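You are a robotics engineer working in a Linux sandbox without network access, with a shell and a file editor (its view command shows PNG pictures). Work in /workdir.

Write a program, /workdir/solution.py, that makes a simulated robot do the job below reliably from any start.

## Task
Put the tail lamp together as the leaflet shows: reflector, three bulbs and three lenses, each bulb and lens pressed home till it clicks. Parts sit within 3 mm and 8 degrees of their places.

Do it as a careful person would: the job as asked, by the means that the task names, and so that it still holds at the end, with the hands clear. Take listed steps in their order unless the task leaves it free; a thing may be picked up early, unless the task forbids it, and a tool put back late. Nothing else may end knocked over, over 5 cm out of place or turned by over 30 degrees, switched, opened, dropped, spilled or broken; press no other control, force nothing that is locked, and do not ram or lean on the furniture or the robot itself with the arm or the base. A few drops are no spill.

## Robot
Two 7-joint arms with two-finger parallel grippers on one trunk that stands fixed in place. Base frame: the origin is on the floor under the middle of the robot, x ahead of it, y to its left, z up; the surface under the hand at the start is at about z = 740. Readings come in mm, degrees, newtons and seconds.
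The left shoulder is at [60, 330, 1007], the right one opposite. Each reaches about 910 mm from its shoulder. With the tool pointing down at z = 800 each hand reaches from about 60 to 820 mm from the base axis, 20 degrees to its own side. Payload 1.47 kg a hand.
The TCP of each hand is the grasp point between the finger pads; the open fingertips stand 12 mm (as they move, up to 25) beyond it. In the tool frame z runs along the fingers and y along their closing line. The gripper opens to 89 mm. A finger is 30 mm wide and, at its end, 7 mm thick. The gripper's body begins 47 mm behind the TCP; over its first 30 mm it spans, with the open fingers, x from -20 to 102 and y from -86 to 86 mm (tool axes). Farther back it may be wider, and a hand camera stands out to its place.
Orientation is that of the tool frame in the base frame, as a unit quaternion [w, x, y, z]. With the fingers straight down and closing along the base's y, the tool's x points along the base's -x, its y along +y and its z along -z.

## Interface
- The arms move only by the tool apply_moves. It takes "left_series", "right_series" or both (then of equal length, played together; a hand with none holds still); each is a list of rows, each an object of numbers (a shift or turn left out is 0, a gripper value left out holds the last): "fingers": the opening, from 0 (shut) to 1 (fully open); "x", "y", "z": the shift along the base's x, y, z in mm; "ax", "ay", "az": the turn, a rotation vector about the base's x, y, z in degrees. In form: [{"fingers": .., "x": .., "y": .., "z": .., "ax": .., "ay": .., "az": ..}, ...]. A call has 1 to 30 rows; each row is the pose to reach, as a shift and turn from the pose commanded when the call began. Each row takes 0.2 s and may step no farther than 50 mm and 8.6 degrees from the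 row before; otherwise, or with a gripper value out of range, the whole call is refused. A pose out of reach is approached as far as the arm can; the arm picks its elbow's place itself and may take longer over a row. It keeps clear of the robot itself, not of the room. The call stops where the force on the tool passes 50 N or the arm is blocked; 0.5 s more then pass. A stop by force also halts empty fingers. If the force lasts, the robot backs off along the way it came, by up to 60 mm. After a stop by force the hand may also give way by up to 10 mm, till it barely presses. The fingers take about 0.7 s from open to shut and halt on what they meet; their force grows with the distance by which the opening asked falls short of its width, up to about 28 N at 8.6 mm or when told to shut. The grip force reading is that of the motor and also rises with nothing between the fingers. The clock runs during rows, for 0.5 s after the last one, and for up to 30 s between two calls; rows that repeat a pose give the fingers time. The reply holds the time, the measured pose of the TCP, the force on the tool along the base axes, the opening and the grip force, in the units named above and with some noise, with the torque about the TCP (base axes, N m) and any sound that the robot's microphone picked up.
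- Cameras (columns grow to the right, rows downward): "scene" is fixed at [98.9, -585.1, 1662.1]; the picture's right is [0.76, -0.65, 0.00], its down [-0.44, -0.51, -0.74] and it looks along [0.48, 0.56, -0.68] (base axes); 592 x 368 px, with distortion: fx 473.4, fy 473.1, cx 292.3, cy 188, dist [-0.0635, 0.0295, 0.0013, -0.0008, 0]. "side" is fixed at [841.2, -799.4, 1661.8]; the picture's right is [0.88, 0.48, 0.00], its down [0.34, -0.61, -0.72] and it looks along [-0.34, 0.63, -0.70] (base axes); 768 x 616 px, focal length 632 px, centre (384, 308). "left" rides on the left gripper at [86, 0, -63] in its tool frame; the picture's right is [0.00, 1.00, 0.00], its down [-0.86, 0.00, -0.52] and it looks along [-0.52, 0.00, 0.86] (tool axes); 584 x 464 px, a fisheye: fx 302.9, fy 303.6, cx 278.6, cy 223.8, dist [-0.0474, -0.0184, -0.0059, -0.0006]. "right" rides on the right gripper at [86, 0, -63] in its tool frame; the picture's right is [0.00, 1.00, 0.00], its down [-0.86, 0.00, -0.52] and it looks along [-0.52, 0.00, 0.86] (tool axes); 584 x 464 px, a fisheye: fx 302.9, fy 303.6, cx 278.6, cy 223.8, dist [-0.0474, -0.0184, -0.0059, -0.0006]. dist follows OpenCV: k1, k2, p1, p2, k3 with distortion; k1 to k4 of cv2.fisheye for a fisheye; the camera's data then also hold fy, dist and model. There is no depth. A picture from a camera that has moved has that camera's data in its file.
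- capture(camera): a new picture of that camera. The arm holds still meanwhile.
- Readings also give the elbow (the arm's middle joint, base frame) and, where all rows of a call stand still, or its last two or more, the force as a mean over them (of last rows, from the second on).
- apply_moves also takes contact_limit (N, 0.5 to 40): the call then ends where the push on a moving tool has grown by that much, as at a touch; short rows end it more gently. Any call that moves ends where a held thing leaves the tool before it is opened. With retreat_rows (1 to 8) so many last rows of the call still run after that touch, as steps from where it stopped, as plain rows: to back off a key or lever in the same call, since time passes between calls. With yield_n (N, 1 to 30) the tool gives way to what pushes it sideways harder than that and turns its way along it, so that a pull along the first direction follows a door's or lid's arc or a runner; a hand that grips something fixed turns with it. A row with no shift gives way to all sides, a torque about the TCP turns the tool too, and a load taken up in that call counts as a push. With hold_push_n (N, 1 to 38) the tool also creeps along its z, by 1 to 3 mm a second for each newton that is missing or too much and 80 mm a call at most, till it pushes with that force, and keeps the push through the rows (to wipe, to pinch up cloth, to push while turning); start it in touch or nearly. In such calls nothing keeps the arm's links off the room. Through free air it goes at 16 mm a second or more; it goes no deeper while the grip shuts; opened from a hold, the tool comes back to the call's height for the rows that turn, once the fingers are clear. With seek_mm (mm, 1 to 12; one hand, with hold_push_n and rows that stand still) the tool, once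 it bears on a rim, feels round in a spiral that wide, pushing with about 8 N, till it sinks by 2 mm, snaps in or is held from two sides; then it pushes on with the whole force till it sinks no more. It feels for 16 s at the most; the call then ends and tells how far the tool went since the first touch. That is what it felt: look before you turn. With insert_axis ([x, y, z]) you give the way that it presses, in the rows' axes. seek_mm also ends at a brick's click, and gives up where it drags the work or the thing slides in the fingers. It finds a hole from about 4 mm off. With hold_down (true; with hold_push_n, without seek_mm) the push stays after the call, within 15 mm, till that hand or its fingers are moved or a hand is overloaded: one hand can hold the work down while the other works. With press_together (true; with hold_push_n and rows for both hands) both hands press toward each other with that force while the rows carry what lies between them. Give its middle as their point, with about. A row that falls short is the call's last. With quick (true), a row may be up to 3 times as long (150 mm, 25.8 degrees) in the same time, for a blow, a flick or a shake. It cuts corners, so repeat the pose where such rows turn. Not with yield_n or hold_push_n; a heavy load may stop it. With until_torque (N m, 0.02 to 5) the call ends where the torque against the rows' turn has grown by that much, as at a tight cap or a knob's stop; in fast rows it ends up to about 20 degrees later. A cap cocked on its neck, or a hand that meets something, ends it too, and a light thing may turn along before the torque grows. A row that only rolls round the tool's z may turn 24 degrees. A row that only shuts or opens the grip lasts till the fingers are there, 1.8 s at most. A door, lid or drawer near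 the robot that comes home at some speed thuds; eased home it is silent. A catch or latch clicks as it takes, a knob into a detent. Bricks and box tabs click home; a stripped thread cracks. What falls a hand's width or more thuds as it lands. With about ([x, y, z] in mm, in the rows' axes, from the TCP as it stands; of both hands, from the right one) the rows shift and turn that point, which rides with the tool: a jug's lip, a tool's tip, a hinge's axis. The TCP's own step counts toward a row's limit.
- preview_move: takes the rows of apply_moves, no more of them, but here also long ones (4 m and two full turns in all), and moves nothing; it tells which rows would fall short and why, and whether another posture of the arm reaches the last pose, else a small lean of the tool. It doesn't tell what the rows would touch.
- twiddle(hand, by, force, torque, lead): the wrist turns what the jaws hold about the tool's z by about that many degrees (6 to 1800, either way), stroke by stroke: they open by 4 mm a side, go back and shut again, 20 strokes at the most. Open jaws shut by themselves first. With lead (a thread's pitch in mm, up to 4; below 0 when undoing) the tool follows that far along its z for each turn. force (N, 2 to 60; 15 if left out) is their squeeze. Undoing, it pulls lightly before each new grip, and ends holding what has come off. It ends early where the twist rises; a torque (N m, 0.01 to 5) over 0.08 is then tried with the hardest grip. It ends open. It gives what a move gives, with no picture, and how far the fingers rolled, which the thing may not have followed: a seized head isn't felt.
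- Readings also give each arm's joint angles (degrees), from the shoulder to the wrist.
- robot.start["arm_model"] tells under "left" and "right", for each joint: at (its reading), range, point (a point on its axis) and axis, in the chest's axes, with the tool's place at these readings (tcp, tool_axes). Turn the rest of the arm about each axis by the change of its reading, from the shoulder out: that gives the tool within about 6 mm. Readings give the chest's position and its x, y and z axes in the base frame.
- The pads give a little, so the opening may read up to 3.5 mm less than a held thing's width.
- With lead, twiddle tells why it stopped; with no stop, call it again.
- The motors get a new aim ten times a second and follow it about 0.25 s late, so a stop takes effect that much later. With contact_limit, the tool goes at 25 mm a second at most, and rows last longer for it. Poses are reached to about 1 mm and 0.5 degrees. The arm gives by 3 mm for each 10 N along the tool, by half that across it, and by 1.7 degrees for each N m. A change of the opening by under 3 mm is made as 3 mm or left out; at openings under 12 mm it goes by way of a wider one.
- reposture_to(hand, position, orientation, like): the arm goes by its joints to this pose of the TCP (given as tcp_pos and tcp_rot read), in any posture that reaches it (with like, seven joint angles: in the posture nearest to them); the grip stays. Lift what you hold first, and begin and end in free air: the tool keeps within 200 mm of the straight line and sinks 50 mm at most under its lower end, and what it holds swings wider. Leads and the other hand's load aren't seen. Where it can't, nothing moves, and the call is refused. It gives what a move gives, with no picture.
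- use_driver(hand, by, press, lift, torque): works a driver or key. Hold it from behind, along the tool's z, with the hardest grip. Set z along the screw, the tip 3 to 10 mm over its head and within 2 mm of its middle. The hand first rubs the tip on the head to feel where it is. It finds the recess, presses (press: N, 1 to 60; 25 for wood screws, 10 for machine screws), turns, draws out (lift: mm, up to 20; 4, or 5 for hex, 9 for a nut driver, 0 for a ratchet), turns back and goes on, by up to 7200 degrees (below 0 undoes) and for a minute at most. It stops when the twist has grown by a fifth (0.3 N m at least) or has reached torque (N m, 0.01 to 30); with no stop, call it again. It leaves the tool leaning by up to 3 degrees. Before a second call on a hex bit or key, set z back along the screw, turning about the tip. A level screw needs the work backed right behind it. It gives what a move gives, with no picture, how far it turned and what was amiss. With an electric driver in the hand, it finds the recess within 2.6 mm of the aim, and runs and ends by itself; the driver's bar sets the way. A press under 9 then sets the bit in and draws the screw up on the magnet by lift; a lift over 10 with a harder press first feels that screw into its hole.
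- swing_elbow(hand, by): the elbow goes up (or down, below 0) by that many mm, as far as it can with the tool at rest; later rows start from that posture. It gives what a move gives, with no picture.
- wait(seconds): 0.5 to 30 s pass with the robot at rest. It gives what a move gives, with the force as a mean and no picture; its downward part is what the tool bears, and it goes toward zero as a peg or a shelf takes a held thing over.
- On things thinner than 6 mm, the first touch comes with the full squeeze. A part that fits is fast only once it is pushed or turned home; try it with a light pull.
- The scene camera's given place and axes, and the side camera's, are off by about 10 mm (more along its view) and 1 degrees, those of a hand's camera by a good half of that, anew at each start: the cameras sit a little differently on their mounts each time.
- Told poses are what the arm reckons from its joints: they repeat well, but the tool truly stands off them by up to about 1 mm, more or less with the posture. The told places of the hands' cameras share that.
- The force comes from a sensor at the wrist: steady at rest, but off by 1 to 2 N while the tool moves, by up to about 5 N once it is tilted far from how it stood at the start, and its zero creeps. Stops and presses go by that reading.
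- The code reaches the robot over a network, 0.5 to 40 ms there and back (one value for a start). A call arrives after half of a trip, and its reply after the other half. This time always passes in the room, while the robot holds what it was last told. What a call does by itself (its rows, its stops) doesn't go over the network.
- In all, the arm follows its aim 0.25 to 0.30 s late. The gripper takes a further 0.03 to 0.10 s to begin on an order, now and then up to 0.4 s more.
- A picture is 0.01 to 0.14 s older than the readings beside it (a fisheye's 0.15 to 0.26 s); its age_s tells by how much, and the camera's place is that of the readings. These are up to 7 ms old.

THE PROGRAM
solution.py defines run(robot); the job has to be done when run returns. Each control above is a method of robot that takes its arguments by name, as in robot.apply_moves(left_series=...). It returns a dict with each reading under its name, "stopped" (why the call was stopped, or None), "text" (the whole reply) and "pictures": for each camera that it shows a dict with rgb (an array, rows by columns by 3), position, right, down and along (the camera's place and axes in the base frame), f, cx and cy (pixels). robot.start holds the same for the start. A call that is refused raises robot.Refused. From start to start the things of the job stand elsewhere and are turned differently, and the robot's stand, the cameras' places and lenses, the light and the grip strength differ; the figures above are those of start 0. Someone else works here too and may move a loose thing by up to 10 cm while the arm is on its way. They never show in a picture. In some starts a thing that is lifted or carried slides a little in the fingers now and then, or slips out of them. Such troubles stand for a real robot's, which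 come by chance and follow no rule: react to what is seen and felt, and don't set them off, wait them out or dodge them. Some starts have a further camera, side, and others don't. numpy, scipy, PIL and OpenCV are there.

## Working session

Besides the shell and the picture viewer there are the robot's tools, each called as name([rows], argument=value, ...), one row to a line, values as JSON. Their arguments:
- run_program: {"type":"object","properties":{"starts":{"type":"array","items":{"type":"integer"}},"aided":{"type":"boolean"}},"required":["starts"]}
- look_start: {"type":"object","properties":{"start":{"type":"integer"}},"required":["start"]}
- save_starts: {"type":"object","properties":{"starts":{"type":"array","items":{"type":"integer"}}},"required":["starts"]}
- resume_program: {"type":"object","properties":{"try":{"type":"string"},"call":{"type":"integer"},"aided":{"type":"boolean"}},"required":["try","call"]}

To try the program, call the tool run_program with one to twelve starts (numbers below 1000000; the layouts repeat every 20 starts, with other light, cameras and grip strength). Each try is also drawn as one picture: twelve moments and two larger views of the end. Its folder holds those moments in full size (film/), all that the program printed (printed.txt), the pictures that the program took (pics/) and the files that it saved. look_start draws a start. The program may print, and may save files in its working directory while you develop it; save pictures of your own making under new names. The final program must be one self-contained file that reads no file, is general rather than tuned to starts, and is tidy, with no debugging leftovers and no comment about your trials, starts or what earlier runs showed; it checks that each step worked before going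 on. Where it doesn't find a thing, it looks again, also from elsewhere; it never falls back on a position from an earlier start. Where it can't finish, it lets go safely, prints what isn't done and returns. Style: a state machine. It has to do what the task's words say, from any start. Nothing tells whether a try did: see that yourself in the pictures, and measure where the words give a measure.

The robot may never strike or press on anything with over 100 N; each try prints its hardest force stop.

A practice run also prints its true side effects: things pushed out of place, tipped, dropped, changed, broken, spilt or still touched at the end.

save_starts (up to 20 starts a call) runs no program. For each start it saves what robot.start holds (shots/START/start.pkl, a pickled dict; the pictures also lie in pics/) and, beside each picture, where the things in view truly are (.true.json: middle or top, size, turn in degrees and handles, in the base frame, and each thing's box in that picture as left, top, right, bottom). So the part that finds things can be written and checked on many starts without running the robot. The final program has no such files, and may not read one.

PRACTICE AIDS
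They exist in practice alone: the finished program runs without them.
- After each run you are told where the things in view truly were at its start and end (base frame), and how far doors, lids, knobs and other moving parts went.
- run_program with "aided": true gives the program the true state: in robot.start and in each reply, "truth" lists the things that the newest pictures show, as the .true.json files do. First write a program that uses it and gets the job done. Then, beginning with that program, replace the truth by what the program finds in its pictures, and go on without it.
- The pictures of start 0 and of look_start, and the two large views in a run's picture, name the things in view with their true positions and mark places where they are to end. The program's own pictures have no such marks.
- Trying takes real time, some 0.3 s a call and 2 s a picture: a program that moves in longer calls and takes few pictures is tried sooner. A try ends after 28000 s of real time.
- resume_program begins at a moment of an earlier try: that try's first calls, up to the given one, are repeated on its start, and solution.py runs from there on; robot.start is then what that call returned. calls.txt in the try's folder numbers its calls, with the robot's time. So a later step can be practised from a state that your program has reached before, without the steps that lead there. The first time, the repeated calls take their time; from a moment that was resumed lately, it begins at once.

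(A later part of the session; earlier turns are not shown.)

```bash
cd /workdir && cat src/a_geometry.py src/b_view.py src/c_lamp.py
```

```text
"""Put the tail lamp together: reflector, stop bulb, indicator bulbs, tail lens, indicator lenses.

Lengths are mm, angles degrees, forces N. A tool pose is [x, y, z, yaw, pitch]: at yaw 0 and
pitch 0 the fingers point down with the hand camera on the robot's side; a positive pitch leans
the fingers away from the camera, so the pads always stay upright. A bench pose is
[x, y, z, heading]: the lamp's middle at table height, its x axis across the lamp and away from
the robot. Heights in the models count from the table, or from a part's own foot.
"""
import itertools
from dataclasses import dataclass, replace
from functools import cached_property

import cv2
import numpy as np
from scipy.ndimage import gaussian_filter1d
from scipy.optimize import least_squares
from scipy.spatial.transform import Rotation

UP = np.array([0.0, 0.0, 1.0])
TABLE_Z = 740.0


# ---------------------------------------------------------------- geometry

def wrap(angle, period=360.0):
    return (angle + period / 2) % period - period / 2


def unit(v):
    return v / (np.linalg.norm(v, axis=-1, keepdims=True) + 1e-12)


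def dot(a, b):
    return (a * b).sum(-1)


def bearing(v):
    return np.degrees(np.arctan2(v[..., 1], v[..., 0]))


def triangle_angle(a, b, opposite):
    return np.degrees(np.arccos(np.clip((a * a + b * b - opposite ** 2) / (2 * a * b), -1, 1)))


def level(angle):
    """Horizontal unit vectors at these bearings."""
    a = np.radians(angle)
    return np.stack([np.cos(a), np.sin(a), np.zeros_like(a)], -1)


def frame(yaw, lean=0.0):
    """Rotations that lean z about y (its lower end toward x) and then turn about the vertical."""
    yaw, lean = np.broadcast_arrays(np.asarray(yaw, float), np.asarray(lean, float))
    c, s = np.cos(np.radians(lean))[..., None], np.sin(np.radians(lean))[..., None]
    ahead = level(yaw)
    return np.stack([c * ahead + s * UP, level(yaw + 90), c * UP - s * ahead], -1)


def tool_axes(pose):
    return frame(pose[..., 3], pose[..., 4]) * [-1, 1, -1]


def from_tool(pose, points):
    """Points given in the tool frame, in the base frame: one set for each pose."""
    return points @ np.swapaxes(tool_axes(pose), -1, -2) + pose[..., None, :3]


def from_bench(bench, points):
    return points @ np.swapaxes(frame(bench[..., 3]), -1, -2) + bench[..., None, :3]


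def to_bench(bench, points):
    return (points - bench[:3]) @ frame(bench[3])


def grid(*axes):
    return np.array(list(itertools.product(*axes)), float)


def ring(centre, radius, count):
    """Points of a level circle, anticlockwise, and their tangents."""
    angles = np.arange(count) * 360.0 / count
    return np.add(centre, radius * level(angles)), level(angles + 90)


def rectangle(centre, size, counts, span):
    """Points on the sides of a level rectangle, anticlockwise, and their tangents."""
    points, tangents = [], []
    for side in range(4):
        out, along = level(90.0 * side), level(90.0 * side + 90)
        count = counts[side % 2]
        for t in np.linspace(-span, span, count) if count > 1 else [0.0]:
            points.append(np.add(centre, (out * size[side % 2] + along * t * size[1 - side % 2]) / 2))
            tangents.append(along)
    return np.array(points), np.array(tangents)


@dataclass
class Block:
    """An upright obstacle: a rectangle of these half sizes, grown by a radius, up to a top."""
    centre: np.ndarray
    top: float
    half: tuple = (0.0, 0.0)
    radius: float = 0.0
    yaw: float = 0.0

    def distance(self, points):
        local = np.abs((points[..., :2] - self.centre[:2]) @ frame(self.yaw)[:2, :2]) - self.half
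        outside = np.linalg.norm(np.maximum(local, 0), axis=-1) + np.minimum(local.max(-1), 0)
        return np.maximum(outside - self.radius, points[..., 2] - self.top)


@dataclass
class Slope:
    """A sheet that leans back from a foot line, with everything behind it."""
    foot: np.ndarray
    yaw: float
    half_width: float
    steepness: float = 60.0

    def distance(self, points):
        local = (points - self.foot) @ frame(self.yaw, self.steepness)
        return np.maximum(local[..., 2], np.abs(local[..., 1]) - self.half_width)


def distance_to(obstacles, points):
    result = np.full(points.shape[:-1], 1e3)
    for obstacle in obstacles:
        result = np.minimum(result, obstacle.distance(points))
    return result


def in_sight(eye, points, obstacles):
    """Whether the lines from the points to the eye pass all obstacles."""
    steps = np.arange(3.0, 170.0, 6.0)[:, None]
    line = eye - points
    reach = np.minimum(steps, np.linalg.norm(line, axis=-1)[..., None, None])
    return distance_to(obstacles, points[..., None, :] + reach * unit(line)[..., None, :]).min(-1) > 0


# ---------------------------------------------------------------- the hand's shape

CAMERA_AT = np.array([86.0, 0.0, -63.0])
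CAMERA_AXES = Rotation.from_matrix(np.array([[0, 1, 0], [-.855, 0, -.518], [-.518, 0, .855]]).T).as_matrix()
FULL_OPENING = 89.0
PAD_HALF_WIDTH = 15.0


def tip_reach(opening):
    """How far the fingertips stand beyond the TCP; the linkage swings them forward as they shut."""
    return np.interp(opening, [0, 15, 30, 44, 54, 70, 89], [23.8, 24.8, 24.4, 23.4, 21.8, 18.3, 12.1])


def finger_shape(opening, side):
    """Surface points, in the tool frame, of a finger's pad and of its linkage."""
    gap, tip = opening / 2, tip_reach(opening)
    knuckle = np.array([59 + 0.32 * opening, -36 - 0.33 * opening])
    root = np.array([gap + 15, tip - 42])
    pad = np.vstack([grid(np.linspace(-15, 15, 5), [gap, gap + 7], [tip]),
                     grid(np.linspace(-15, 15, 3), [gap, gap + 13], tip - np.array([9, 20, 31, 42]))])
    link = [[x, *(root + t * (knuckle - root))] for x in (-14, 0, 14) for t in np.linspace(0, 1, 5)]
    link += [[x, gap * 0.4, -47] for x in (-14, 14)] + [[x, gap, tip - 42] for x in (-14, 14)]
    return pad * [1, side, 1], np.array(link) * [1, side, 1]


PALM = grid([-26, 0, 26], np.linspace(-53, 53, 9), [-47])
HAND_BODY = np.vstack([
    PALM, grid([-58], [-20, 0, 20], [-80, -120]), grid([-40, 40], [-50, 0, 50], [-110, -170]),
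    ring([0, 0, -247], 90, 8)[0],
    [[x, y, z] for x, z in ((58, -100), (76, -75), (95, -63), (103, -74), (110, -85)) for y in (-15, 0, 15)]])


def hand_pieces(opening):
    """The pads, and the rest of the hand."""
    pads, links = zip(finger_shape(opening, 1), finger_shape(opening, -1))
    return np.vstack(pads), np.vstack([HAND_BODY, *links])


def hand_shape(opening):
    return np.vstack(hand_pieces(opening))
# ---------------------------------------------------------------- pictures

TABLE_SPOTS = grid(np.arange(-170, 130, 7), np.arange(-320, 400, 7), [0])


class View:
    """A hand camera's picture with the tool pose that it was taken from.

    The mount (shift and turn of the camera in its own axes) is the hand's and is shared, so
    that every picture gains from a better calibration.
    """

    def __init__(self, picture, position, axes, opening, mount, bench=None):
        self.position, self.axes, self.opening, self.mount, self.bench = position, axes, opening, mount, bench
        self.focal = np.array([picture["f"], picture.get("fy", picture["f"])])
        self.centre = np.array([picture["cx"], picture["cy"]])
        self.bend = np.append(np.asarray(picture["dist"], float)[3::-1], 1.0)
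        self.rgb = picture["rgb"]
        self.open = self.unhidden()

    @property
    def eye(self):
        return self.position + self.axes @ (CAMERA_AT + CAMERA_AXES @ self.mount[:3])

    @property
    def camera_axes(self):
        return self.axes @ CAMERA_AXES @ Rotation.from_rotvec(self.mount[3:], degrees=True).as_matrix()

    def project(self, points):
        local = (points - self.eye) @ self.camera_axes
        off_axis = np.hypot(local[..., 0], local[..., 1]) + 1e-9
        angle = np.minimum(np.arctan2(off_axis, local[..., 2]), 1.4)
        scale = angle * np.polyval(self.bend, angle ** 2) / off_axis
        return local[..., :2] * scale[..., None] * self.focal + self.centre

    def rays(self, pixels):
        plane = (pixels - self.centre) / self.focal
        angle = bent = np.linalg.norm(plane, axis=-1, keepdims=True)
        for _ in range(8):
            angle = bent / np.polyval(self.bend, angle ** 2)
        return np.concatenate([unit(plane) * np.sin(angle), np.cos(angle)], -1) @ self.camera_axes.T

    def unhidden(self):
        """The pixels inside the lens circle that the hand itself doesn't cover."""
        rows, columns = np.indices(self.rgb.shape[:2])
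        radius = np.hypot(columns - self.centre[0], rows - self.centre[1])
        mask = (radius < 0.965 * self.focal[0]).astype(np.uint8)
        palm = np.vstack([PALM, PALM * [1, 1.6, 1] - [0, 0, 30]])
        for shape in (palm, *finger_shape(self.opening, 1), *finger_shape(self.opening, -1)):
            corners = self.project(shape @ self.axes.T + self.position).round().astype(np.int32)
            cv2.fillConvexPoly(mask, cv2.convexHull(corners), 0)
        margin = 7 if self.mount.any() else 25
        return cv2.erode(mask, np.ones((margin, margin), np.uint8), borderValue=0)

    def sees(self, points):
        return sample(self.open, self.project(points), cv2.INTER_NEAREST) > 0

    @cached_property
    def colours(self):
        """Red, green and blue as multiples of the table's grey."""
        rgb = self.rgb.astype(np.float32)
        pale = rgb[self.open > 0]
        if self.bench is not None:
            table = from_bench(self.bench, TABLE_SPOTS)
            table = sample(rgb, self.project(table))[self.sees(table)]
            table = table[table.max(1) < 1.8 * table.min(1)]
            pale = table if len(table) > 100 else pale
        return rgb / np.maximum(np.median(pale, 0), 10)

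    def contrast(self, first, second):
        a, b = self.colours[..., first], self.colours[..., second]
        return (a - b) / (a + b + 0.25)

    def brightness(self):
        return np.log(self.colours.mean(2) + 0.12)

    def warmth(self):
        """Red against blue: 0 for grey, 0.12 for paper, 0.2 for wood, more for amber and red."""
        return self.contrast(0, 2)

    def amber(self):
        return np.minimum(self.warmth(), 1.4 * self.contrast(1, 2))

    def red(self):
        return self.contrast(0, 1) - 0.5 * np.abs(self.contrast(1, 2))

    def white(self):
        return self.brightness() - 3 * np.abs(self.warmth())

    def wood(self):
        return 0.2 - np.minimum(np.abs(self.warmth() - 0.2), 0.25)

    def glint(self):
        """Thin bright lines, such as a polished rim."""
        brightness = self.brightness()
        return np.clip(brightness - cv2.GaussianBlur(brightness, (0, 0), 2.5), 0, 0.12)


def sample(image, pixels, how=cv2.INTER_LINEAR):
    flat = pixels.reshape(-1, 2).astype(np.float32)
    padded = np.pad(flat, ((0, -len(flat) % 256), (0, 0))).reshape(-1, 256, 2)
    values = cv2.remap(image, padded, None, how)
    return values.reshape(-1, *image.shape[2:])[:len(flat)].reshape(pixels.shape[:-1] + image.shape[2:])


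def peaks(score, window, count):
    """Row and column of the highest local maxima."""
    score = score.astype(np.float32)
    found = np.argwhere((score >= cv2.dilate(score, np.ones((window, window), np.uint8))) & (score > 0))
    return found[np.argsort(-score[tuple(found.T)])[:count]]


def find_edges(image, pixels, normals, reach, sign):
    """The steepest step along each normal: its offset in pixels and its slope.

    The sign is 1 where the image must fall along the normal, -1 where it must rise, 0 for any change.
    """
    offsets = np.arange(-reach - 2, reach + 2.01, 0.25)
    line = pixels[:, None] + offsets[:, None] * normals[:, None]
    aside = 0.7 * normals[:, None, ::-1] * [1, -1]
    profile = sum(sample(image, line + k * aside, cv2.INTER_CUBIC) for k in (-1, 0, 1)) / 3
    slope = 4 * gaussian_filter1d(profile, 2.5, axis=1, order=1)
    slope = (-sign * slope if sign else np.linalg.norm(np.atleast_3d(slope), axis=2))[:, 7:-7]
    offsets = offsets[8:-8]
    before, here, after = slope[:, :-2], slope[:, 1:-1], slope[:, 2:]
    crest = here * (here >= before) * (here >= after)
    best = np.arange(len(pixels)), np.argmax(crest * (1 - 0.35 * (offsets / reach) ** 2), 1)
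    shift = (before[best] - after[best]) / (2 * (before[best] - 2 * here[best] + after[best]) - 1e-9)
    return offsets[best[1]] + 0.25 * np.clip(shift, -1, 1), crest[best]


# ---------------------------------------------------------------- the lamp's base

SOCKET_Y = (-100.0, 0.0, 100.0)
SOCKET_TOP, DECK_TOP, SEAT_TOP, BOARD_TOP = 56.0, 46.0, 40.0, 18.0
BOARD_SIZE = (84.0, 270.0)


def lamp_patches():
    """Points on the base with the brightness and warmth expected there."""
    cream = np.vstack([grid([-r, r], [y - 2.5, y + 2.5], [SOCKET_TOP]) for y, r in zip(SOCKET_Y, (4, 6, 4))]
                      + [grid([-4, 4], [-6, 6], [SOCKET_TOP])])
    silver = np.vstack([ring([0, y, 44.4], 15, 8)[0] for y in SOCKET_Y[::2]])
    black = np.vstack([grid([-18, 0, 18], [-34, -24, 24, 34], [DECK_TOP]), grid([0], [-68, -58, -48, 48, 58, 68], [36])]
                      + [ring([0, y, SEAT_TOP], 25.5, 8)[0] for y in SOCKET_Y[::2]])
    wood = np.vstack([grid([-36, 36], np.linspace(-112, 112, 9), [BOARD_TOP]), grid([-24, 24], [-58, 58], [BOARD_TOP]),
                      grid([-20, 20], [-130, 130], [BOARD_TOP])])
    table = np.vstack([grid([-58, 58], np.linspace(-120, 120, 7), [0]), grid([-25, 25], [-152, 152], [0])])
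    groups = ((cream, 1.0, 0.3), (silver, 0.7, 0.0), (black, -0.6, 0.0), (wood, -0.2, 1.0), (table, 0.2, 0.0))
    return np.vstack([g[0] for g in groups]), np.vstack([np.tile(g[1:], (len(g[0]), 1)) for g in groups])


def lamp_edges():
    """Edges of the base: points, tangents, the channel that shows them, its sign and least slope."""
    tops = [ring([0, y, SOCKET_TOP], r, 24) for y, r in zip(SOCKET_Y, (7.9, 10.9, 7.9))]
    slots = [rectangle([0, y, SOCKET_TOP], (3.8, length), (count, 1), 0.6)
             for y, length, count in zip(SOCKET_Y, (10, 16.5, 10), (4, 7, 4))]
    discs = [ring([0, y, 44.4], 21.4, 16) for y in SOCKET_Y[::2]]
    board = [rectangle([0, 0, BOARD_TOP], BOARD_SIZE, (14, 4), 0.9)]
    groups = ((tops, 0, 1, 0.06), (slots, 0, -1, 0.08), (discs, 0, 1, 0.06), (board, 1, 1, 0.025))
    return [(*map(np.vstack, zip(*shapes)), *rest) for shapes, *rest in groups]


LAMP_PATCHES, LAMP_EDGES = lamp_patches(), lamp_edges()


def lamp_blocks(bench):
    """The table and the base as obstacles."""
    shapes = [(0, 0, (3000, 3000), 0), (0, BOARD_TOP, np.divide(BOARD_SIZE, 2), 0), (0, DECK_TOP, (24, 40), 0),
              (0, SEAT_TOP, (7, 100), 0), (0, SOCKET_TOP - 0.5, (0, 0), 11)]
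    shapes += [(y, top, (0, 0), radius) for y in SOCKET_Y[::2] for top, radius in ((DECK_TOP, 28), (SOCKET_TOP - 0.5, 8))]
    return [Block(from_bench(bench, np.array([[0, y, 0]]))[0], bench[2] + top, half, radius, bench[3])
            for y, top, half, radius in shapes]


def work_bounds(bench):
    """What lies beyond the place of work isn't looked at, so the hands don't work there."""
    shapes = [(300, side * y, top, (550, 300)) for side in (1, -1) for y, top in ((730, 110), (790, 600))]
    return [Block(from_bench(bench, np.array([[x, y, 0]]))[0], bench[2] + top, half, 0, bench[3])
            for x, y, top, half in shapes + [(650, 0, 600, (300, 900))]]


def lamp_likeness(view, benches, exposed=True):
    """How well the picture correlates with the lamp's base at each of these bench poses."""
    points, expected = LAMP_PATCHES
    pixels = view.project(from_bench(benches, points))
    image = cv2.GaussianBlur(np.dstack([view.brightness(), view.warmth()]), (0, 0), 0.8)
    plain = view.open * cv2.erode((image[..., 1] < 0.36).astype(np.uint8), np.ones((3, 3), np.uint8))
    weight = (sample(plain, pixels, cv2.INTER_NEAREST) * exposed)[..., None].astype(np.float32)
    count = weight.sum(1, keepdims=True) + 1e-6
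    a, b = (weight * (v - (weight * v).sum(1, keepdims=True) / count) for v in (sample(image, pixels), expected))
    correlation = (a * b).sum(1) / np.sqrt(((a * a).sum(1) + 0.02) * ((b * b).sum(1) + 0.5))
    return correlation.mean(1) * np.minimum(1, count[:, 0, 0] / (0.55 * len(points)))


def align_lamp(view, bench, reach):
    """The best bench pose within reach of the given one, and its likeness."""
    exposed = in_sight(view.eye, from_bench(bench, LAMP_PATCHES[0]) + UP, lamp_blocks(bench))
    for step, count in ((3.0, round(reach / 3)), (1.0, 3), (0.4, 2)):
        shifts = np.arange(-count, count + 1) * step
        poses = bench + grid(shifts, shifts, [0], np.arange(-2, 3) * step * 0.7)
        likeness = lamp_likeness(view, poses, exposed)
        bench = poses[likeness.argmax()]
    return bench, likeness.max()


def spot_lamp(view):
    """Search a whole picture for the base, starting from bright spots that may be sockets."""
    cell = 3.0
    offsets = np.arange(-540, 540, cell)
    points = grid(offsets, offsets, [0]).reshape(len(offsets), -1, 3) + [*view.eye[:2], TABLE_Z + SOCKET_TOP]
    plan = sample(view.brightness(), view.project(points))
    contrast = cv2.GaussianBlur(plan, (0, 0), 4 / cell) - cv2.GaussianBlur(plan, (0, 0), 16 / cell)
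    spots = points[tuple(peaks(contrast * view.sees(points), 7, 70).T)]
    headings = np.arange(0, 180, 3.0)
    poses = np.array([[*(spot - y * level(h + 90))[:2], TABLE_Z, h]
                      for spot in spots for y in SOCKET_Y for h in headings]).reshape(-1, 4)
    if not len(poses):
        return None, 0.0
    best = poses[np.argsort(-lamp_likeness(view, poses))[:8]]
    bench, likeness = max((align_lamp(view, pose, 15) for pose in best), key=lambda found: found[1])
    bench[3] = bearing(bench) + wrap(bench[3] - bearing(bench), 180)
    return bench, likeness


def calibrate(views, bench, mount):
    """Fit the bench pose and the camera's mount (changed in place) to pictures of the base.

    Returns the bench pose and the share of the sockets' edges that lie where the fit puts them.
    """
    anchors = np.vstack([grid([0], SOCKET_Y, [SOCKET_TOP]), grid([-35, 35], [-100, 100], [BOARD_TOP])])
    aligned = [(view, *align_lamp(view, bench, 24)) for view in views]
    marks = [(view, view.project(from_bench(pose, anchors))) for view, pose, likeness in aligned if likeness > 0.55]
    if len(marks) < 3:
        return bench, 0.0

    def solve(misses, scale, bench):
        def residuals(x):
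            mount[:] = x[4:]
            return np.concatenate([*misses(x[:4]), scale * x[4:] / [5, 5, 5, 1, 1, 1], [scale * (x[2] - TABLE_Z) / 2]])
        x = least_squares(residuals, np.r_[bench, mount], loss="cauchy", f_scale=scale, x_scale=1.0).x
        mount[:] = x[4:]
        return x[:4]

    bench = solve(lambda b: [(v.project(from_bench(b, anchors)) - seen).ravel() for v, seen in marks], 2.0, bench)
    for reach in (4.0, 2.5, 1.5):
        found, hits = [], []
        for view, _ in marks:
            view.open = view.unhidden()
            channels, rows = (view.brightness(), view.warmth()), []
            for index, (points, tangents, channel, sign, least) in enumerate(LAMP_EDGES):
                world = from_bench(bench, points)
                pixels = view.project(world)
                normals = unit(view.project(from_bench(bench, points + 0.1 * tangents)) - pixels)[:, ::-1] * [-1, 1]
                offset, slope = find_edges(channels[channel], pixels, normals, reach, sign)
                seen = view.sees(world)
                rows.append(np.c_[points, pixels + offset[:, None] * normals, normals][seen & (slope > least)])
                if index < 2:
                    hits.extend(((slope > least) & (np.abs(offset) < 1))[seen])
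            found.append((view, np.vstack(rows)))
        bench = solve(lambda b: [((v.project(from_bench(b, r[:, :3])) - r[:, 3:5]) * r[:, 5:]).sum(1)
                                 for v, r in found], 0.4, bench)
    return bench, np.mean(hits)
```

```bash
cd /workdir && cat src/d_parts.py src/e_blade.py
```

```text
# ---------------------------------------------------------------- the loose things

@dataclass(eq=False)
class Kind:
    """A sort of thing: a rectangle of these half sizes, grown by a radius that changes with height."""
    name: str
    profile: tuple          # (height, radius) from the foot up
    stain: object           # the View method in whose image it stands out
    depth: float            # by about how much
    half: tuple = (0.0, 0.0)
    grip: float = 0.0       # height of the pads' lowest corner above the foot
    entry: float = 0.0      # height of the foot where it comes to its guide on the lamp
    home: float = 0.0       # height of the foot when it is home
    push: float = 0.0       # the hardest push that it is given; none if it only rests in its place
    blade: float = 0.0      # length of a bulb's blade

    def __post_init__(self):
        self.height, self.radius = np.max(self.profile, 0)
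        self.waist = [height for height, radius in self.profile if radius == self.radius]
        self.width = 2 * (self.half[1] + self.radius)
        self.boxy = self.half[0] > 0
        self.sure = 0.4 if self.width > 45 else 0.56
        self.keyed = self.boxy or self.blade > 0
        round_it = ring(np.zeros(3), 1, 32)[0]
        core = np.sign(round_it.round(6)) * [*self.half, 0]
        self.surface = np.vstack([core + radius * round_it + height * UP for height, radius in self.profile])


REFLECTOR = Kind("reflector", ((0, 13), (8, 18.5), (16, 22)), View.brightness, 0.3, grip=5, entry=56, home=46)
STOP_BULB = Kind("stop bulb", ((9, 7.8), (12.5, 9.6), (16, 10), (28.5, 10), (31.2, 9.5), (33.5, 8.1), (35.4, 5.9), (37, 1.5)),
                 View.white, 0.4, grip=17, entry=56, home=47, push=24, blade=15)
INDICATOR_BULB = Kind("indicator bulb", ((9, 5.6), (12.3, 7.1), (16, 7.4), (25, 7.4), (27, 7), (28.7, 5.9), (30, 4.3), (31, 1.2)),
                      View.amber, 0.3, grip=12, entry=56, home=47, push=24, blade=9)
TAIL_LENS = Kind("tail lens", ((0, 4), (50, 4)), View.red, 0.45, (39, 23), grip=18, entry=44.5, home=40, push=36)
INDICATOR_LENS = Kind("indicator lens", ((0, 25), (42, 25), (48, 19), (50, 3)),
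                      View.amber, 0.6, grip=18, entry=45.5, home=40, push=32)
HOLDER = Kind("bulb holder", ((0, 0), (16, 0)), View.wood, 0.2, (85, 25))
LEAFLET_HALF_WIDTH = 210.0


@dataclass(eq=False)
class Part:
    """A thing of a kind: the middle of its underside and its axes, x along a box or a blade.

    The yaw of a bulb that lies on its side is the way that its blade points.
    """
    kind: Kind
    foot: np.ndarray
    axes: np.ndarray

    @property
    def yaw(self):
        return bearing(self.axes[:, 1]) - 90

    @property
    def lying(self):
        return self.axes[2, 2] < 0.7

    @property
    def middle(self):
        return self.foot + self.axes[:, 2] * self.kind.height / 2

    def place(self, points):
        return points @ self.axes.T + self.foot

    def surface(self):
        return self.place(np.vstack([self.kind.surface, np.zeros(3)]))

    def block(self):
        kind = self.kind
        half = (kind.height / 2 - kind.radius + 1, 0) if self.lying else kind.half
        return Block(self.middle, self.surface()[:, 2].max(), half, kind.radius, self.yaw)

    def seen_from(self, position, axes):
        return Part(self.kind, (self.foot - position) @ axes, axes.T @ self.axes)

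    def carried_by(self, position, axes):
        return Part(self.kind, axes @ self.foot + position, axes @ self.axes)

    def on(self, bench):
        """A part given in the bench's frame, in the base frame."""
        return self.carried_by(bench[:3], frame(bench[3]))

    def shifted(self, motion):
        """Moved by a shift and by a turn about its middle."""
        axes = Rotation.from_rotvec(motion[3:], degrees=True).as_matrix() @ self.axes
        return Part(self.kind, self.middle + motion[:3] - axes[:, 2] * self.kind.height / 2, axes)

    def turned(self, angle):
        return self.shifted(np.r_[0, 0, 0, angle * UP])

    def all_round(self, step):
        return [self.turned(angle) for angle in range(0, 360, step)]

    def resting_at(self, height):
        return Part(self.kind, self.foot + (height - self.surface()[:, 2].min()) * UP, self.axes)

    def table_motions(self):
        """The shifts and turns by which it can move on the table, as far as they show."""
        return np.diag([20.0, 20, 0, 0, 0, 20])[[0, 1, 5] if self.kind.boxy or self.lying else [0, 1]]


def lying_bulb(kind, point, yaw):
    """A bulb on its side, with the middle of its glass over a point of the table."""
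    axes = frame(yaw, 90)
    return Part(kind, point + kind.radius * UP - axes[:, 2] * (kind.profile[0][0] + kind.height) / 2, axes)


def regrasp(poses, part, goal):
    """The tool poses at which a part, held from these poses, has come to a goal."""
    axes = goal.axes @ part.axes.T @ tool_axes(poses)
    yaws = poses[..., 3] + wrap(bearing(axes[..., 1]) - 90 - poses[..., 3])
    result = np.stack([0 * yaws] * 3 + [yaws, np.degrees(np.arctan2(-axes[..., 2, 0], -axes[..., 2, 2]))], -1)
    foot = (part.foot - poses[..., None, :3]) @ tool_axes(poses)
    result[..., :3] = goal.foot - from_tool(result, foot)[..., 0, :]
    return result


def outline(view, part, count):
    """Points all round a part's outline in a picture, their pixels and the outward normals there."""
    surface = part.place(part.kind.surface)
    pixels = view.project(surface)
    hull = cv2.convexHull(pixels.astype(np.float32), returnPoints=False)[:, 0]
    hull = np.append(hull, hull[0])
    run = np.r_[0, np.cumsum(np.linalg.norm(np.diff(pixels[hull], axis=0), axis=1))]
    steps = (np.arange(count) + np.array([[0.3], [0.5], [0.7]])) * run[-1] / count
    before, points, after = np.stack([np.interp(steps, run, axis) for axis in surface[hull].T], -1)
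    normals = unit(view.project(after) - view.project(before))[:, ::-1] * [1, -1]
    return points, view.project(points), normals


def edges_round(view, part, obstacles, reach, shaded):
    """The edges near a part's outline: its points, pixels and normals, their offsets, which are in view, which are found."""
    kind = part.kind
    points, pixels, normals = outline(view, part, 64)
    if kind is REFLECTOR or shaded and kind is STOP_BULB:
        offset, slope = find_edges(view.brightness(), pixels, normals, reach, 0)
    else:
        offset, slope = find_edges(kind.stain(view), pixels, normals, reach, 1)
    nearer, change = find_edges(view.colours, pixels + offset[:, None] * normals, normals, 1.5, 0)
    seen = view.sees(points) & in_sight(view.eye, points + 0.5 * UP, obstacles)
    return points, pixels, normals, offset + nearer * (change > 0), seen, seen & (slope > min(0.03, kind.depth / 10))


def fit_outline(views, part, obstacles, motions, reaches=(7, 4, 2.5, 2), shaded=False):
    """Move a part by these motions (rows, scaled to what is likely) till it fits the pictures' edges.

    Returns the part and the share of its visible outline that lies on an edge.
    """
    total, share = np.zeros(len(motions)), 0.0
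    for reach in reaches:
        slopes, misses, hits = [np.zeros((0, len(motions)))], [[]], [[]]
        for view in views:
            points, pixels, normals, offset, seen, found = edges_round(view, part, obstacles, reach, shaded)
            own = (points - part.foot) @ part.axes
            moved = [dot(view.project(part.shifted(0.01 * m).place(own)) - pixels, normals) * 100 for m in motions]
            slopes.append(np.transpose(moved)[found])
            misses.append(offset[found])
            hits.append((found & (np.abs(offset) < 1.5))[seen])
        slopes, misses, hits = map(np.concatenate, (slopes, misses, hits))
        share = hits.sum() / max(len(hits), 16)
        step, scale = np.zeros(len(motions)), reach / 2
        for _ in range(6):
            weights = 0.5 / (1 + ((misses - slopes @ step) / scale) ** 2)
            step = np.linalg.solve(slopes.T * weights @ slopes + np.eye(len(step)), slopes.T * weights @ misses - total)
            scale = max(0.6 * scale, 0.5)
        total += step
        part = part.shifted(step @ motions)
    return part, share


def fit_slide(view, part):
    """A held part where a picture clearly shows that it has slid to between the pads, or else as it is.

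    A bulb is too small to show its distance, so it is taken to hang as low as before.
    """
    sight = unit(part.middle - view.eye)
    ways = np.array([[*level(bearing(sight)), 0, 0, 0], [*UP, 0, 0, 0]])[:1 if part.kind.blade else 2]
    fits = [(0.25, part)]
    for way, step in itertools.product(ways, range(-12, 13, 3)):
        seen, share = fit_outline([view], part.shifted(step * way), [], 6 * ways, (5, 3, 2, 2), True)
        slide = seen.foot - part.foot
        if np.linalg.norm(np.cross(slide, sight)) < 1.6:
            fits.append((share, part))
        elif slide[2] < 1.5:
            fits.append((share - 0.2 - 0.01 * np.linalg.norm(slide), seen))
    return max(fits, key=lambda fit: fit[0])[1]


def fullness(views, part):
    """How strongly a part's inside has the colour of its kind; about 1 if it is there."""
    values = []
    for view in views:
        points, pixels, normals = outline(view, part, 32)
        inner = pixels.mean(0) + (pixels - pixels.mean(0)) * np.array([0.3, 0.7])[:, None, None]
        image, seen = part.kind.stain(view), sample(view.open, inner, cv2.INTER_NEAREST) > 0
        if seen.any():
            around = np.percentile(sample(image, pixels + 4 * normals), 30)
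            values.append(np.percentile(sample(image, inner)[seen], 65) - around)
    return np.median(values) / part.kind.depth if values else 0.0


def is_missing(view, part, obstacles):
    """Whether a picture shows the place of a lens from close by, but not its colour."""
    points = part.place(grid([-12, 12], [-12, 12], [10, 25, 40]))
    shown = view.sees(points) & in_sight(view.eye, points, obstacles)
    return np.linalg.norm(part.middle - view.eye) < 300 and shown.mean() > 0.8 and fullness([view], part) < 0.2


CELL = 2.0
PLAN_X, PLAN_Y = np.arange(-220, 320, CELL), np.arange(-440, 440, CELL)


def plan_points(bench, height):
    return from_bench(bench, np.stack(np.broadcast_arrays(PLAN_X[:, None], PLAN_Y, height), -1))


def plan_image(views, points, stain):
    """The pictures laid on a level plane and merged; those from nearer count more."""
    total, weights = np.zeros((2, *points.shape[:2]), np.float32)
    for view in views:
        pixels = view.project(points)
        weight = sample(view.open, pixels, cv2.INTER_NEAREST) * (200 / np.linalg.norm(points - view.eye, axis=-1)) ** 4
        total += weight * sample(stain(view), pixels)
        weights += weight
    return total / (weights + 0.02)


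def matches(plan, half, radius, yaws, hollow=False):
    """How much a shape, or only its rim, stands out of a plan: the best score and its yaw in each cell."""
    span = np.arange(-1, 1.001, 1 / np.ceil((np.hypot(*half) + radius + 12) / CELL))
    offsets = grid(span, span).reshape(len(span), -1, 2) * CELL * (len(span) // 2)
    scores = []
    for yaw in yaws:
        outside = Block(np.zeros(3), 1e3, half, radius, yaw).distance(np.dstack([offsets, 0 * offsets[..., 0]]))
        inner = (outside < 0.5) & (outside > (-2.5 if hollow else -1e3))
        outer = (outside > 3) & (outside < 11)
        scores.append(cv2.filter2D(plan, -1, (inner / inner.sum() - outer / outer.sum()).astype(np.float32)))
    return np.max(scores, 0), np.asarray(yaws)[np.argmax(scores, 0)]


def find_leaflet(views, bench):
    """The leaflet that leans behind the lamp, from the line where its paper meets the table."""
    points = plan_points(bench, 0.0)
    steps = [np.gradient(cv2.GaussianBlur(plan_image(views, points, stain), (0, 0), 1), axis=0) / size
             for stain, size in ((View.brightness, 0.05), (View.warmth, 0.008))]
    edge = np.clip(np.minimum(*steps), 0, 1) * (PLAN_X > 70)[:, None]
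    score, yaws = matches(edge, (1.5, LEAFLET_HALF_WIDTH), 0, np.arange(-36, 37, 1.0))
    best = np.unravel_index(score.argmax(), score.shape)
    return [Slope(points[best], bench[3] + yaws[best], LEAFLET_HALF_WIDTH + 10)] if score[best] > 0.25 else []


def best_views(views, part, obstacles, count):
    middle = part.middle[None]
    views = [view for view in views if view.sees(middle)[0] and in_sight(view.eye, middle, obstacles)[0]]
    return sorted(views, key=lambda view: np.linalg.norm(view.eye - middle))[:count]


def confirm(views, part, obstacles):
    """A part fitted to the pictures, with a mark of how sure it is that it is there."""
    views = best_views(views, part, obstacles, 6)
    part, share = fit_outline(views, part, obstacles, part.table_motions())
    return part, share * (1 if part.kind is REFLECTOR else np.clip(fullness(views, part) / 0.6, 0, 1))


def likely_places(views, bench, kind, heights, half, count, obstacles):
    """Points of the free table, and yaws, where a kind's colour shows in this shape at all these heights."""
    hollow = kind is REFLECTOR
    stain = View.glint if hollow else lambda view: np.clip(kind.stain(view), 0, 1.5 * kind.depth)
    plan = np.min([plan_image(views, plan_points(bench, height), stain) for height in heights], 0)
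    points = plan_points(bench, 0.0)
    room = distance_to(obstacles[1:], points + 8 * UP)
    size = int((kind.width + 16) / CELL) | 1
    plan = cv2.morphologyEx(plan, cv2.MORPH_TOPHAT, np.ones((size, size), np.uint8)) * (room > 0)
    score, yaws = matches(plan, half, kind.radius, np.arange(0, 180, 7.5 if half[0] else 180), hollow)
    cells = peaks(score * (room > min(kind.width / 2 - 4, 7)), 9, count)
    return [(points[cell], bench[3] + yaws[cell]) for cell in map(tuple, cells)]


def find_parts(views, bench, kind, count, obstacles):
    """Up to so many things of a kind on the free table; a bulb may have fallen over."""
    guesses = [Part(kind, point, frame(yaw))
               for point, yaw in likely_places(views, bench, kind, kind.waist, kind.half, count + 3, obstacles)]
    if kind.blade:
        places = likely_places(views, bench, kind, [kind.radius], (4, 0), count + 2, obstacles)
        guesses += [lying_bulb(kind, point, yaw + turn) for point, yaw in places for turn in range(0, 360, 45)]
    found = [confirm(views, guess, obstacles) for guess in guesses]
    NOTE_FOUND(found)
    parts = []
    for part, mark in sorted(((part, mark - 0.12 * part.lying) for part, mark in found), key=lambda entry: -entry[1]):
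        taken = obstacles[1:] + [other.block() for other in parts]
        room = distance_to(taken, np.r_[part.middle[:2], bench[2] + 8])
        if mark > kind.sure and room > min(kind.width / 2 - 3, 6):
            parts.append(part)
    return parts[:count]
# ---------------------------------------------------------------- a bulb's blade

BLADE_THICKNESS, WIRE_PLACE, WIRE_WIDTH = 3.0, 0.28, 0.6
BLADE_YAWS = np.arange(0, 180, 1.0)
BLUR, GRAIN = 0.75, 0.15


def blade_faces(eye, rays, bulb):
    """Which of these rays meet the blade's broad face, its narrow face, and a wire."""
    half = np.array([bulb.kind.blade / 2, BLADE_THICKNESS / 2, 6])
    eye, rays = (eye - bulb.foot) @ bulb.axes - [0, 0, 6], rays @ bulb.axes + 1e-9
    near, far = (-np.sign(rays) * half - eye) / rays, (np.sign(rays) * half - eye) / rays
    hit = near.max(-1) < far.min(-1)
    broad = hit & (near.argmax(-1) == 1)
    along = eye[0] + near[..., 1] * rays[..., 0]
    wire = broad & (np.abs(np.abs(along) - WIRE_PLACE * bulb.kind.blade) < WIRE_WIDTH / 2)
    return np.dstack([broad, hit & ~broad, wire]).astype(np.float32)


def blade_evidence(view, bulb):
    """For each turn of the blade about the bulb's axis, how much of the picture there its faces explain."""
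    toward = view.eye - bulb.foot
    aside = level(bearing(toward) + 90)
    across = np.array([aside, unit(np.cross(toward, aside))])
    reach = np.vstack([ring([0, 0, height], bulb.kind.blade / 2 + 3.5, 24)[0] for height in (-1, 6)]) @ bulb.axes.T @ across.T
    low, high = reach.min(0), reach.max(0)
    window = np.dstack(np.meshgrid(*(np.arange(a, b, GRAIN) for a, b in zip(low, high))))
    plane = bulb.foot + window @ across
    glass = np.zeros(view.open.shape, np.uint8)
    cv2.fillConvexPoly(glass, outline(view, bulb, 48)[1].round().astype(np.int32), 1)
    if bulb.lying:
        glass[view.warmth() > 0.13] = 1
    free = sample(view.open * (1 - cv2.dilate(glass, np.ones((7, 7), np.uint8))), view.project(plane), cv2.INTER_NEAREST) > 0
    free[1::2] = free[:, 1::2] = False
    if free.sum() < 300:
        return 0 * BLADE_YAWS
    shifts = grid(*[np.arange(-1, 1.01, 0.25)] * 2) @ across
    seen = sample(view.brightness(), view.project(plane[free][:, None] + shifts), cv2.INTER_CUBIC)
    u, w = window[free].T / (high - low).max() * 2
    ground = np.linalg.qr(np.transpose([u ** i * w ** j for i in range(5) for j in range(5 - i)]))[0]
    seen -= ground @ (ground.T @ seen)
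    blur = BLUR * np.linalg.norm(toward) / view.focal[0] / GRAIN
    rise = window[free] @ across @ bulb.axes[:, 2] / 10
    shares = []
    for yaw in BLADE_YAWS:
        faces = blade_faces(view.eye, plane - view.eye, Part(bulb.kind, bulb.foot, bulb.axes @ frame(yaw)))
        faces = cv2.GaussianBlur(faces, (0, 0), blur)[free]
        faces = np.c_[faces, faces[:, :2] * rise[:, None]]
        faces -= ground @ (ground.T @ faces)
        overlap = faces.T @ seen
        explained = (overlap * np.linalg.solve(faces.T @ faces + 0.1 * np.eye(5), overlap)).sum(0)
        shares.append(np.max(explained / (seen ** 2).sum(0)))
    return -np.log(1 - np.array(shares))


def fit_standing(views, bulb, obstacles):
    """A standing bulb fitted to close pictures, with the turn of its blade."""
    bulb = fit_outline(views, bulb, obstacles, bulb.table_motions(), shaded=True)[0]
    return bulb.turned(BLADE_YAWS[np.argmax(sum(blade_evidence(view, bulb) for view in views))])


def fit_fallen(views, bulb, obstacles):
    """A lying bulb fitted to close pictures, with its slight tilt, and the way round that shows a blade."""
    point = bulb.place((bulb.kind.profile[0][0] + bulb.kind.height) / 2 * UP) - bulb.kind.radius * UP
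    fits = []
    for yaw in (bulb.yaw, bulb.yaw + 180):
        guess = lying_bulb(bulb.kind, point, yaw)
        motions = np.vstack([guess.table_motions(), np.r_[0.5 * UP, 0, 0, 0], np.r_[0, 0, 0, 3 * guess.axes[:, 1]]])
        fitted, share = fit_outline(views, guess, obstacles, motions, (7, 4, 2.5, 2, 2), True)
        evidence = np.max(sum(blade_evidence(view, fitted) for view in views)) / len(views)
        NOTE('fallen', fitted.middle, round(fitted.yaw), np.degrees(np.arccos(fitted.axes[2, 2])), share, evidence)
        fits.append((evidence + 2 * share, fitted))
    return max(fits, key=lambda fit: fit[0])[1]
```

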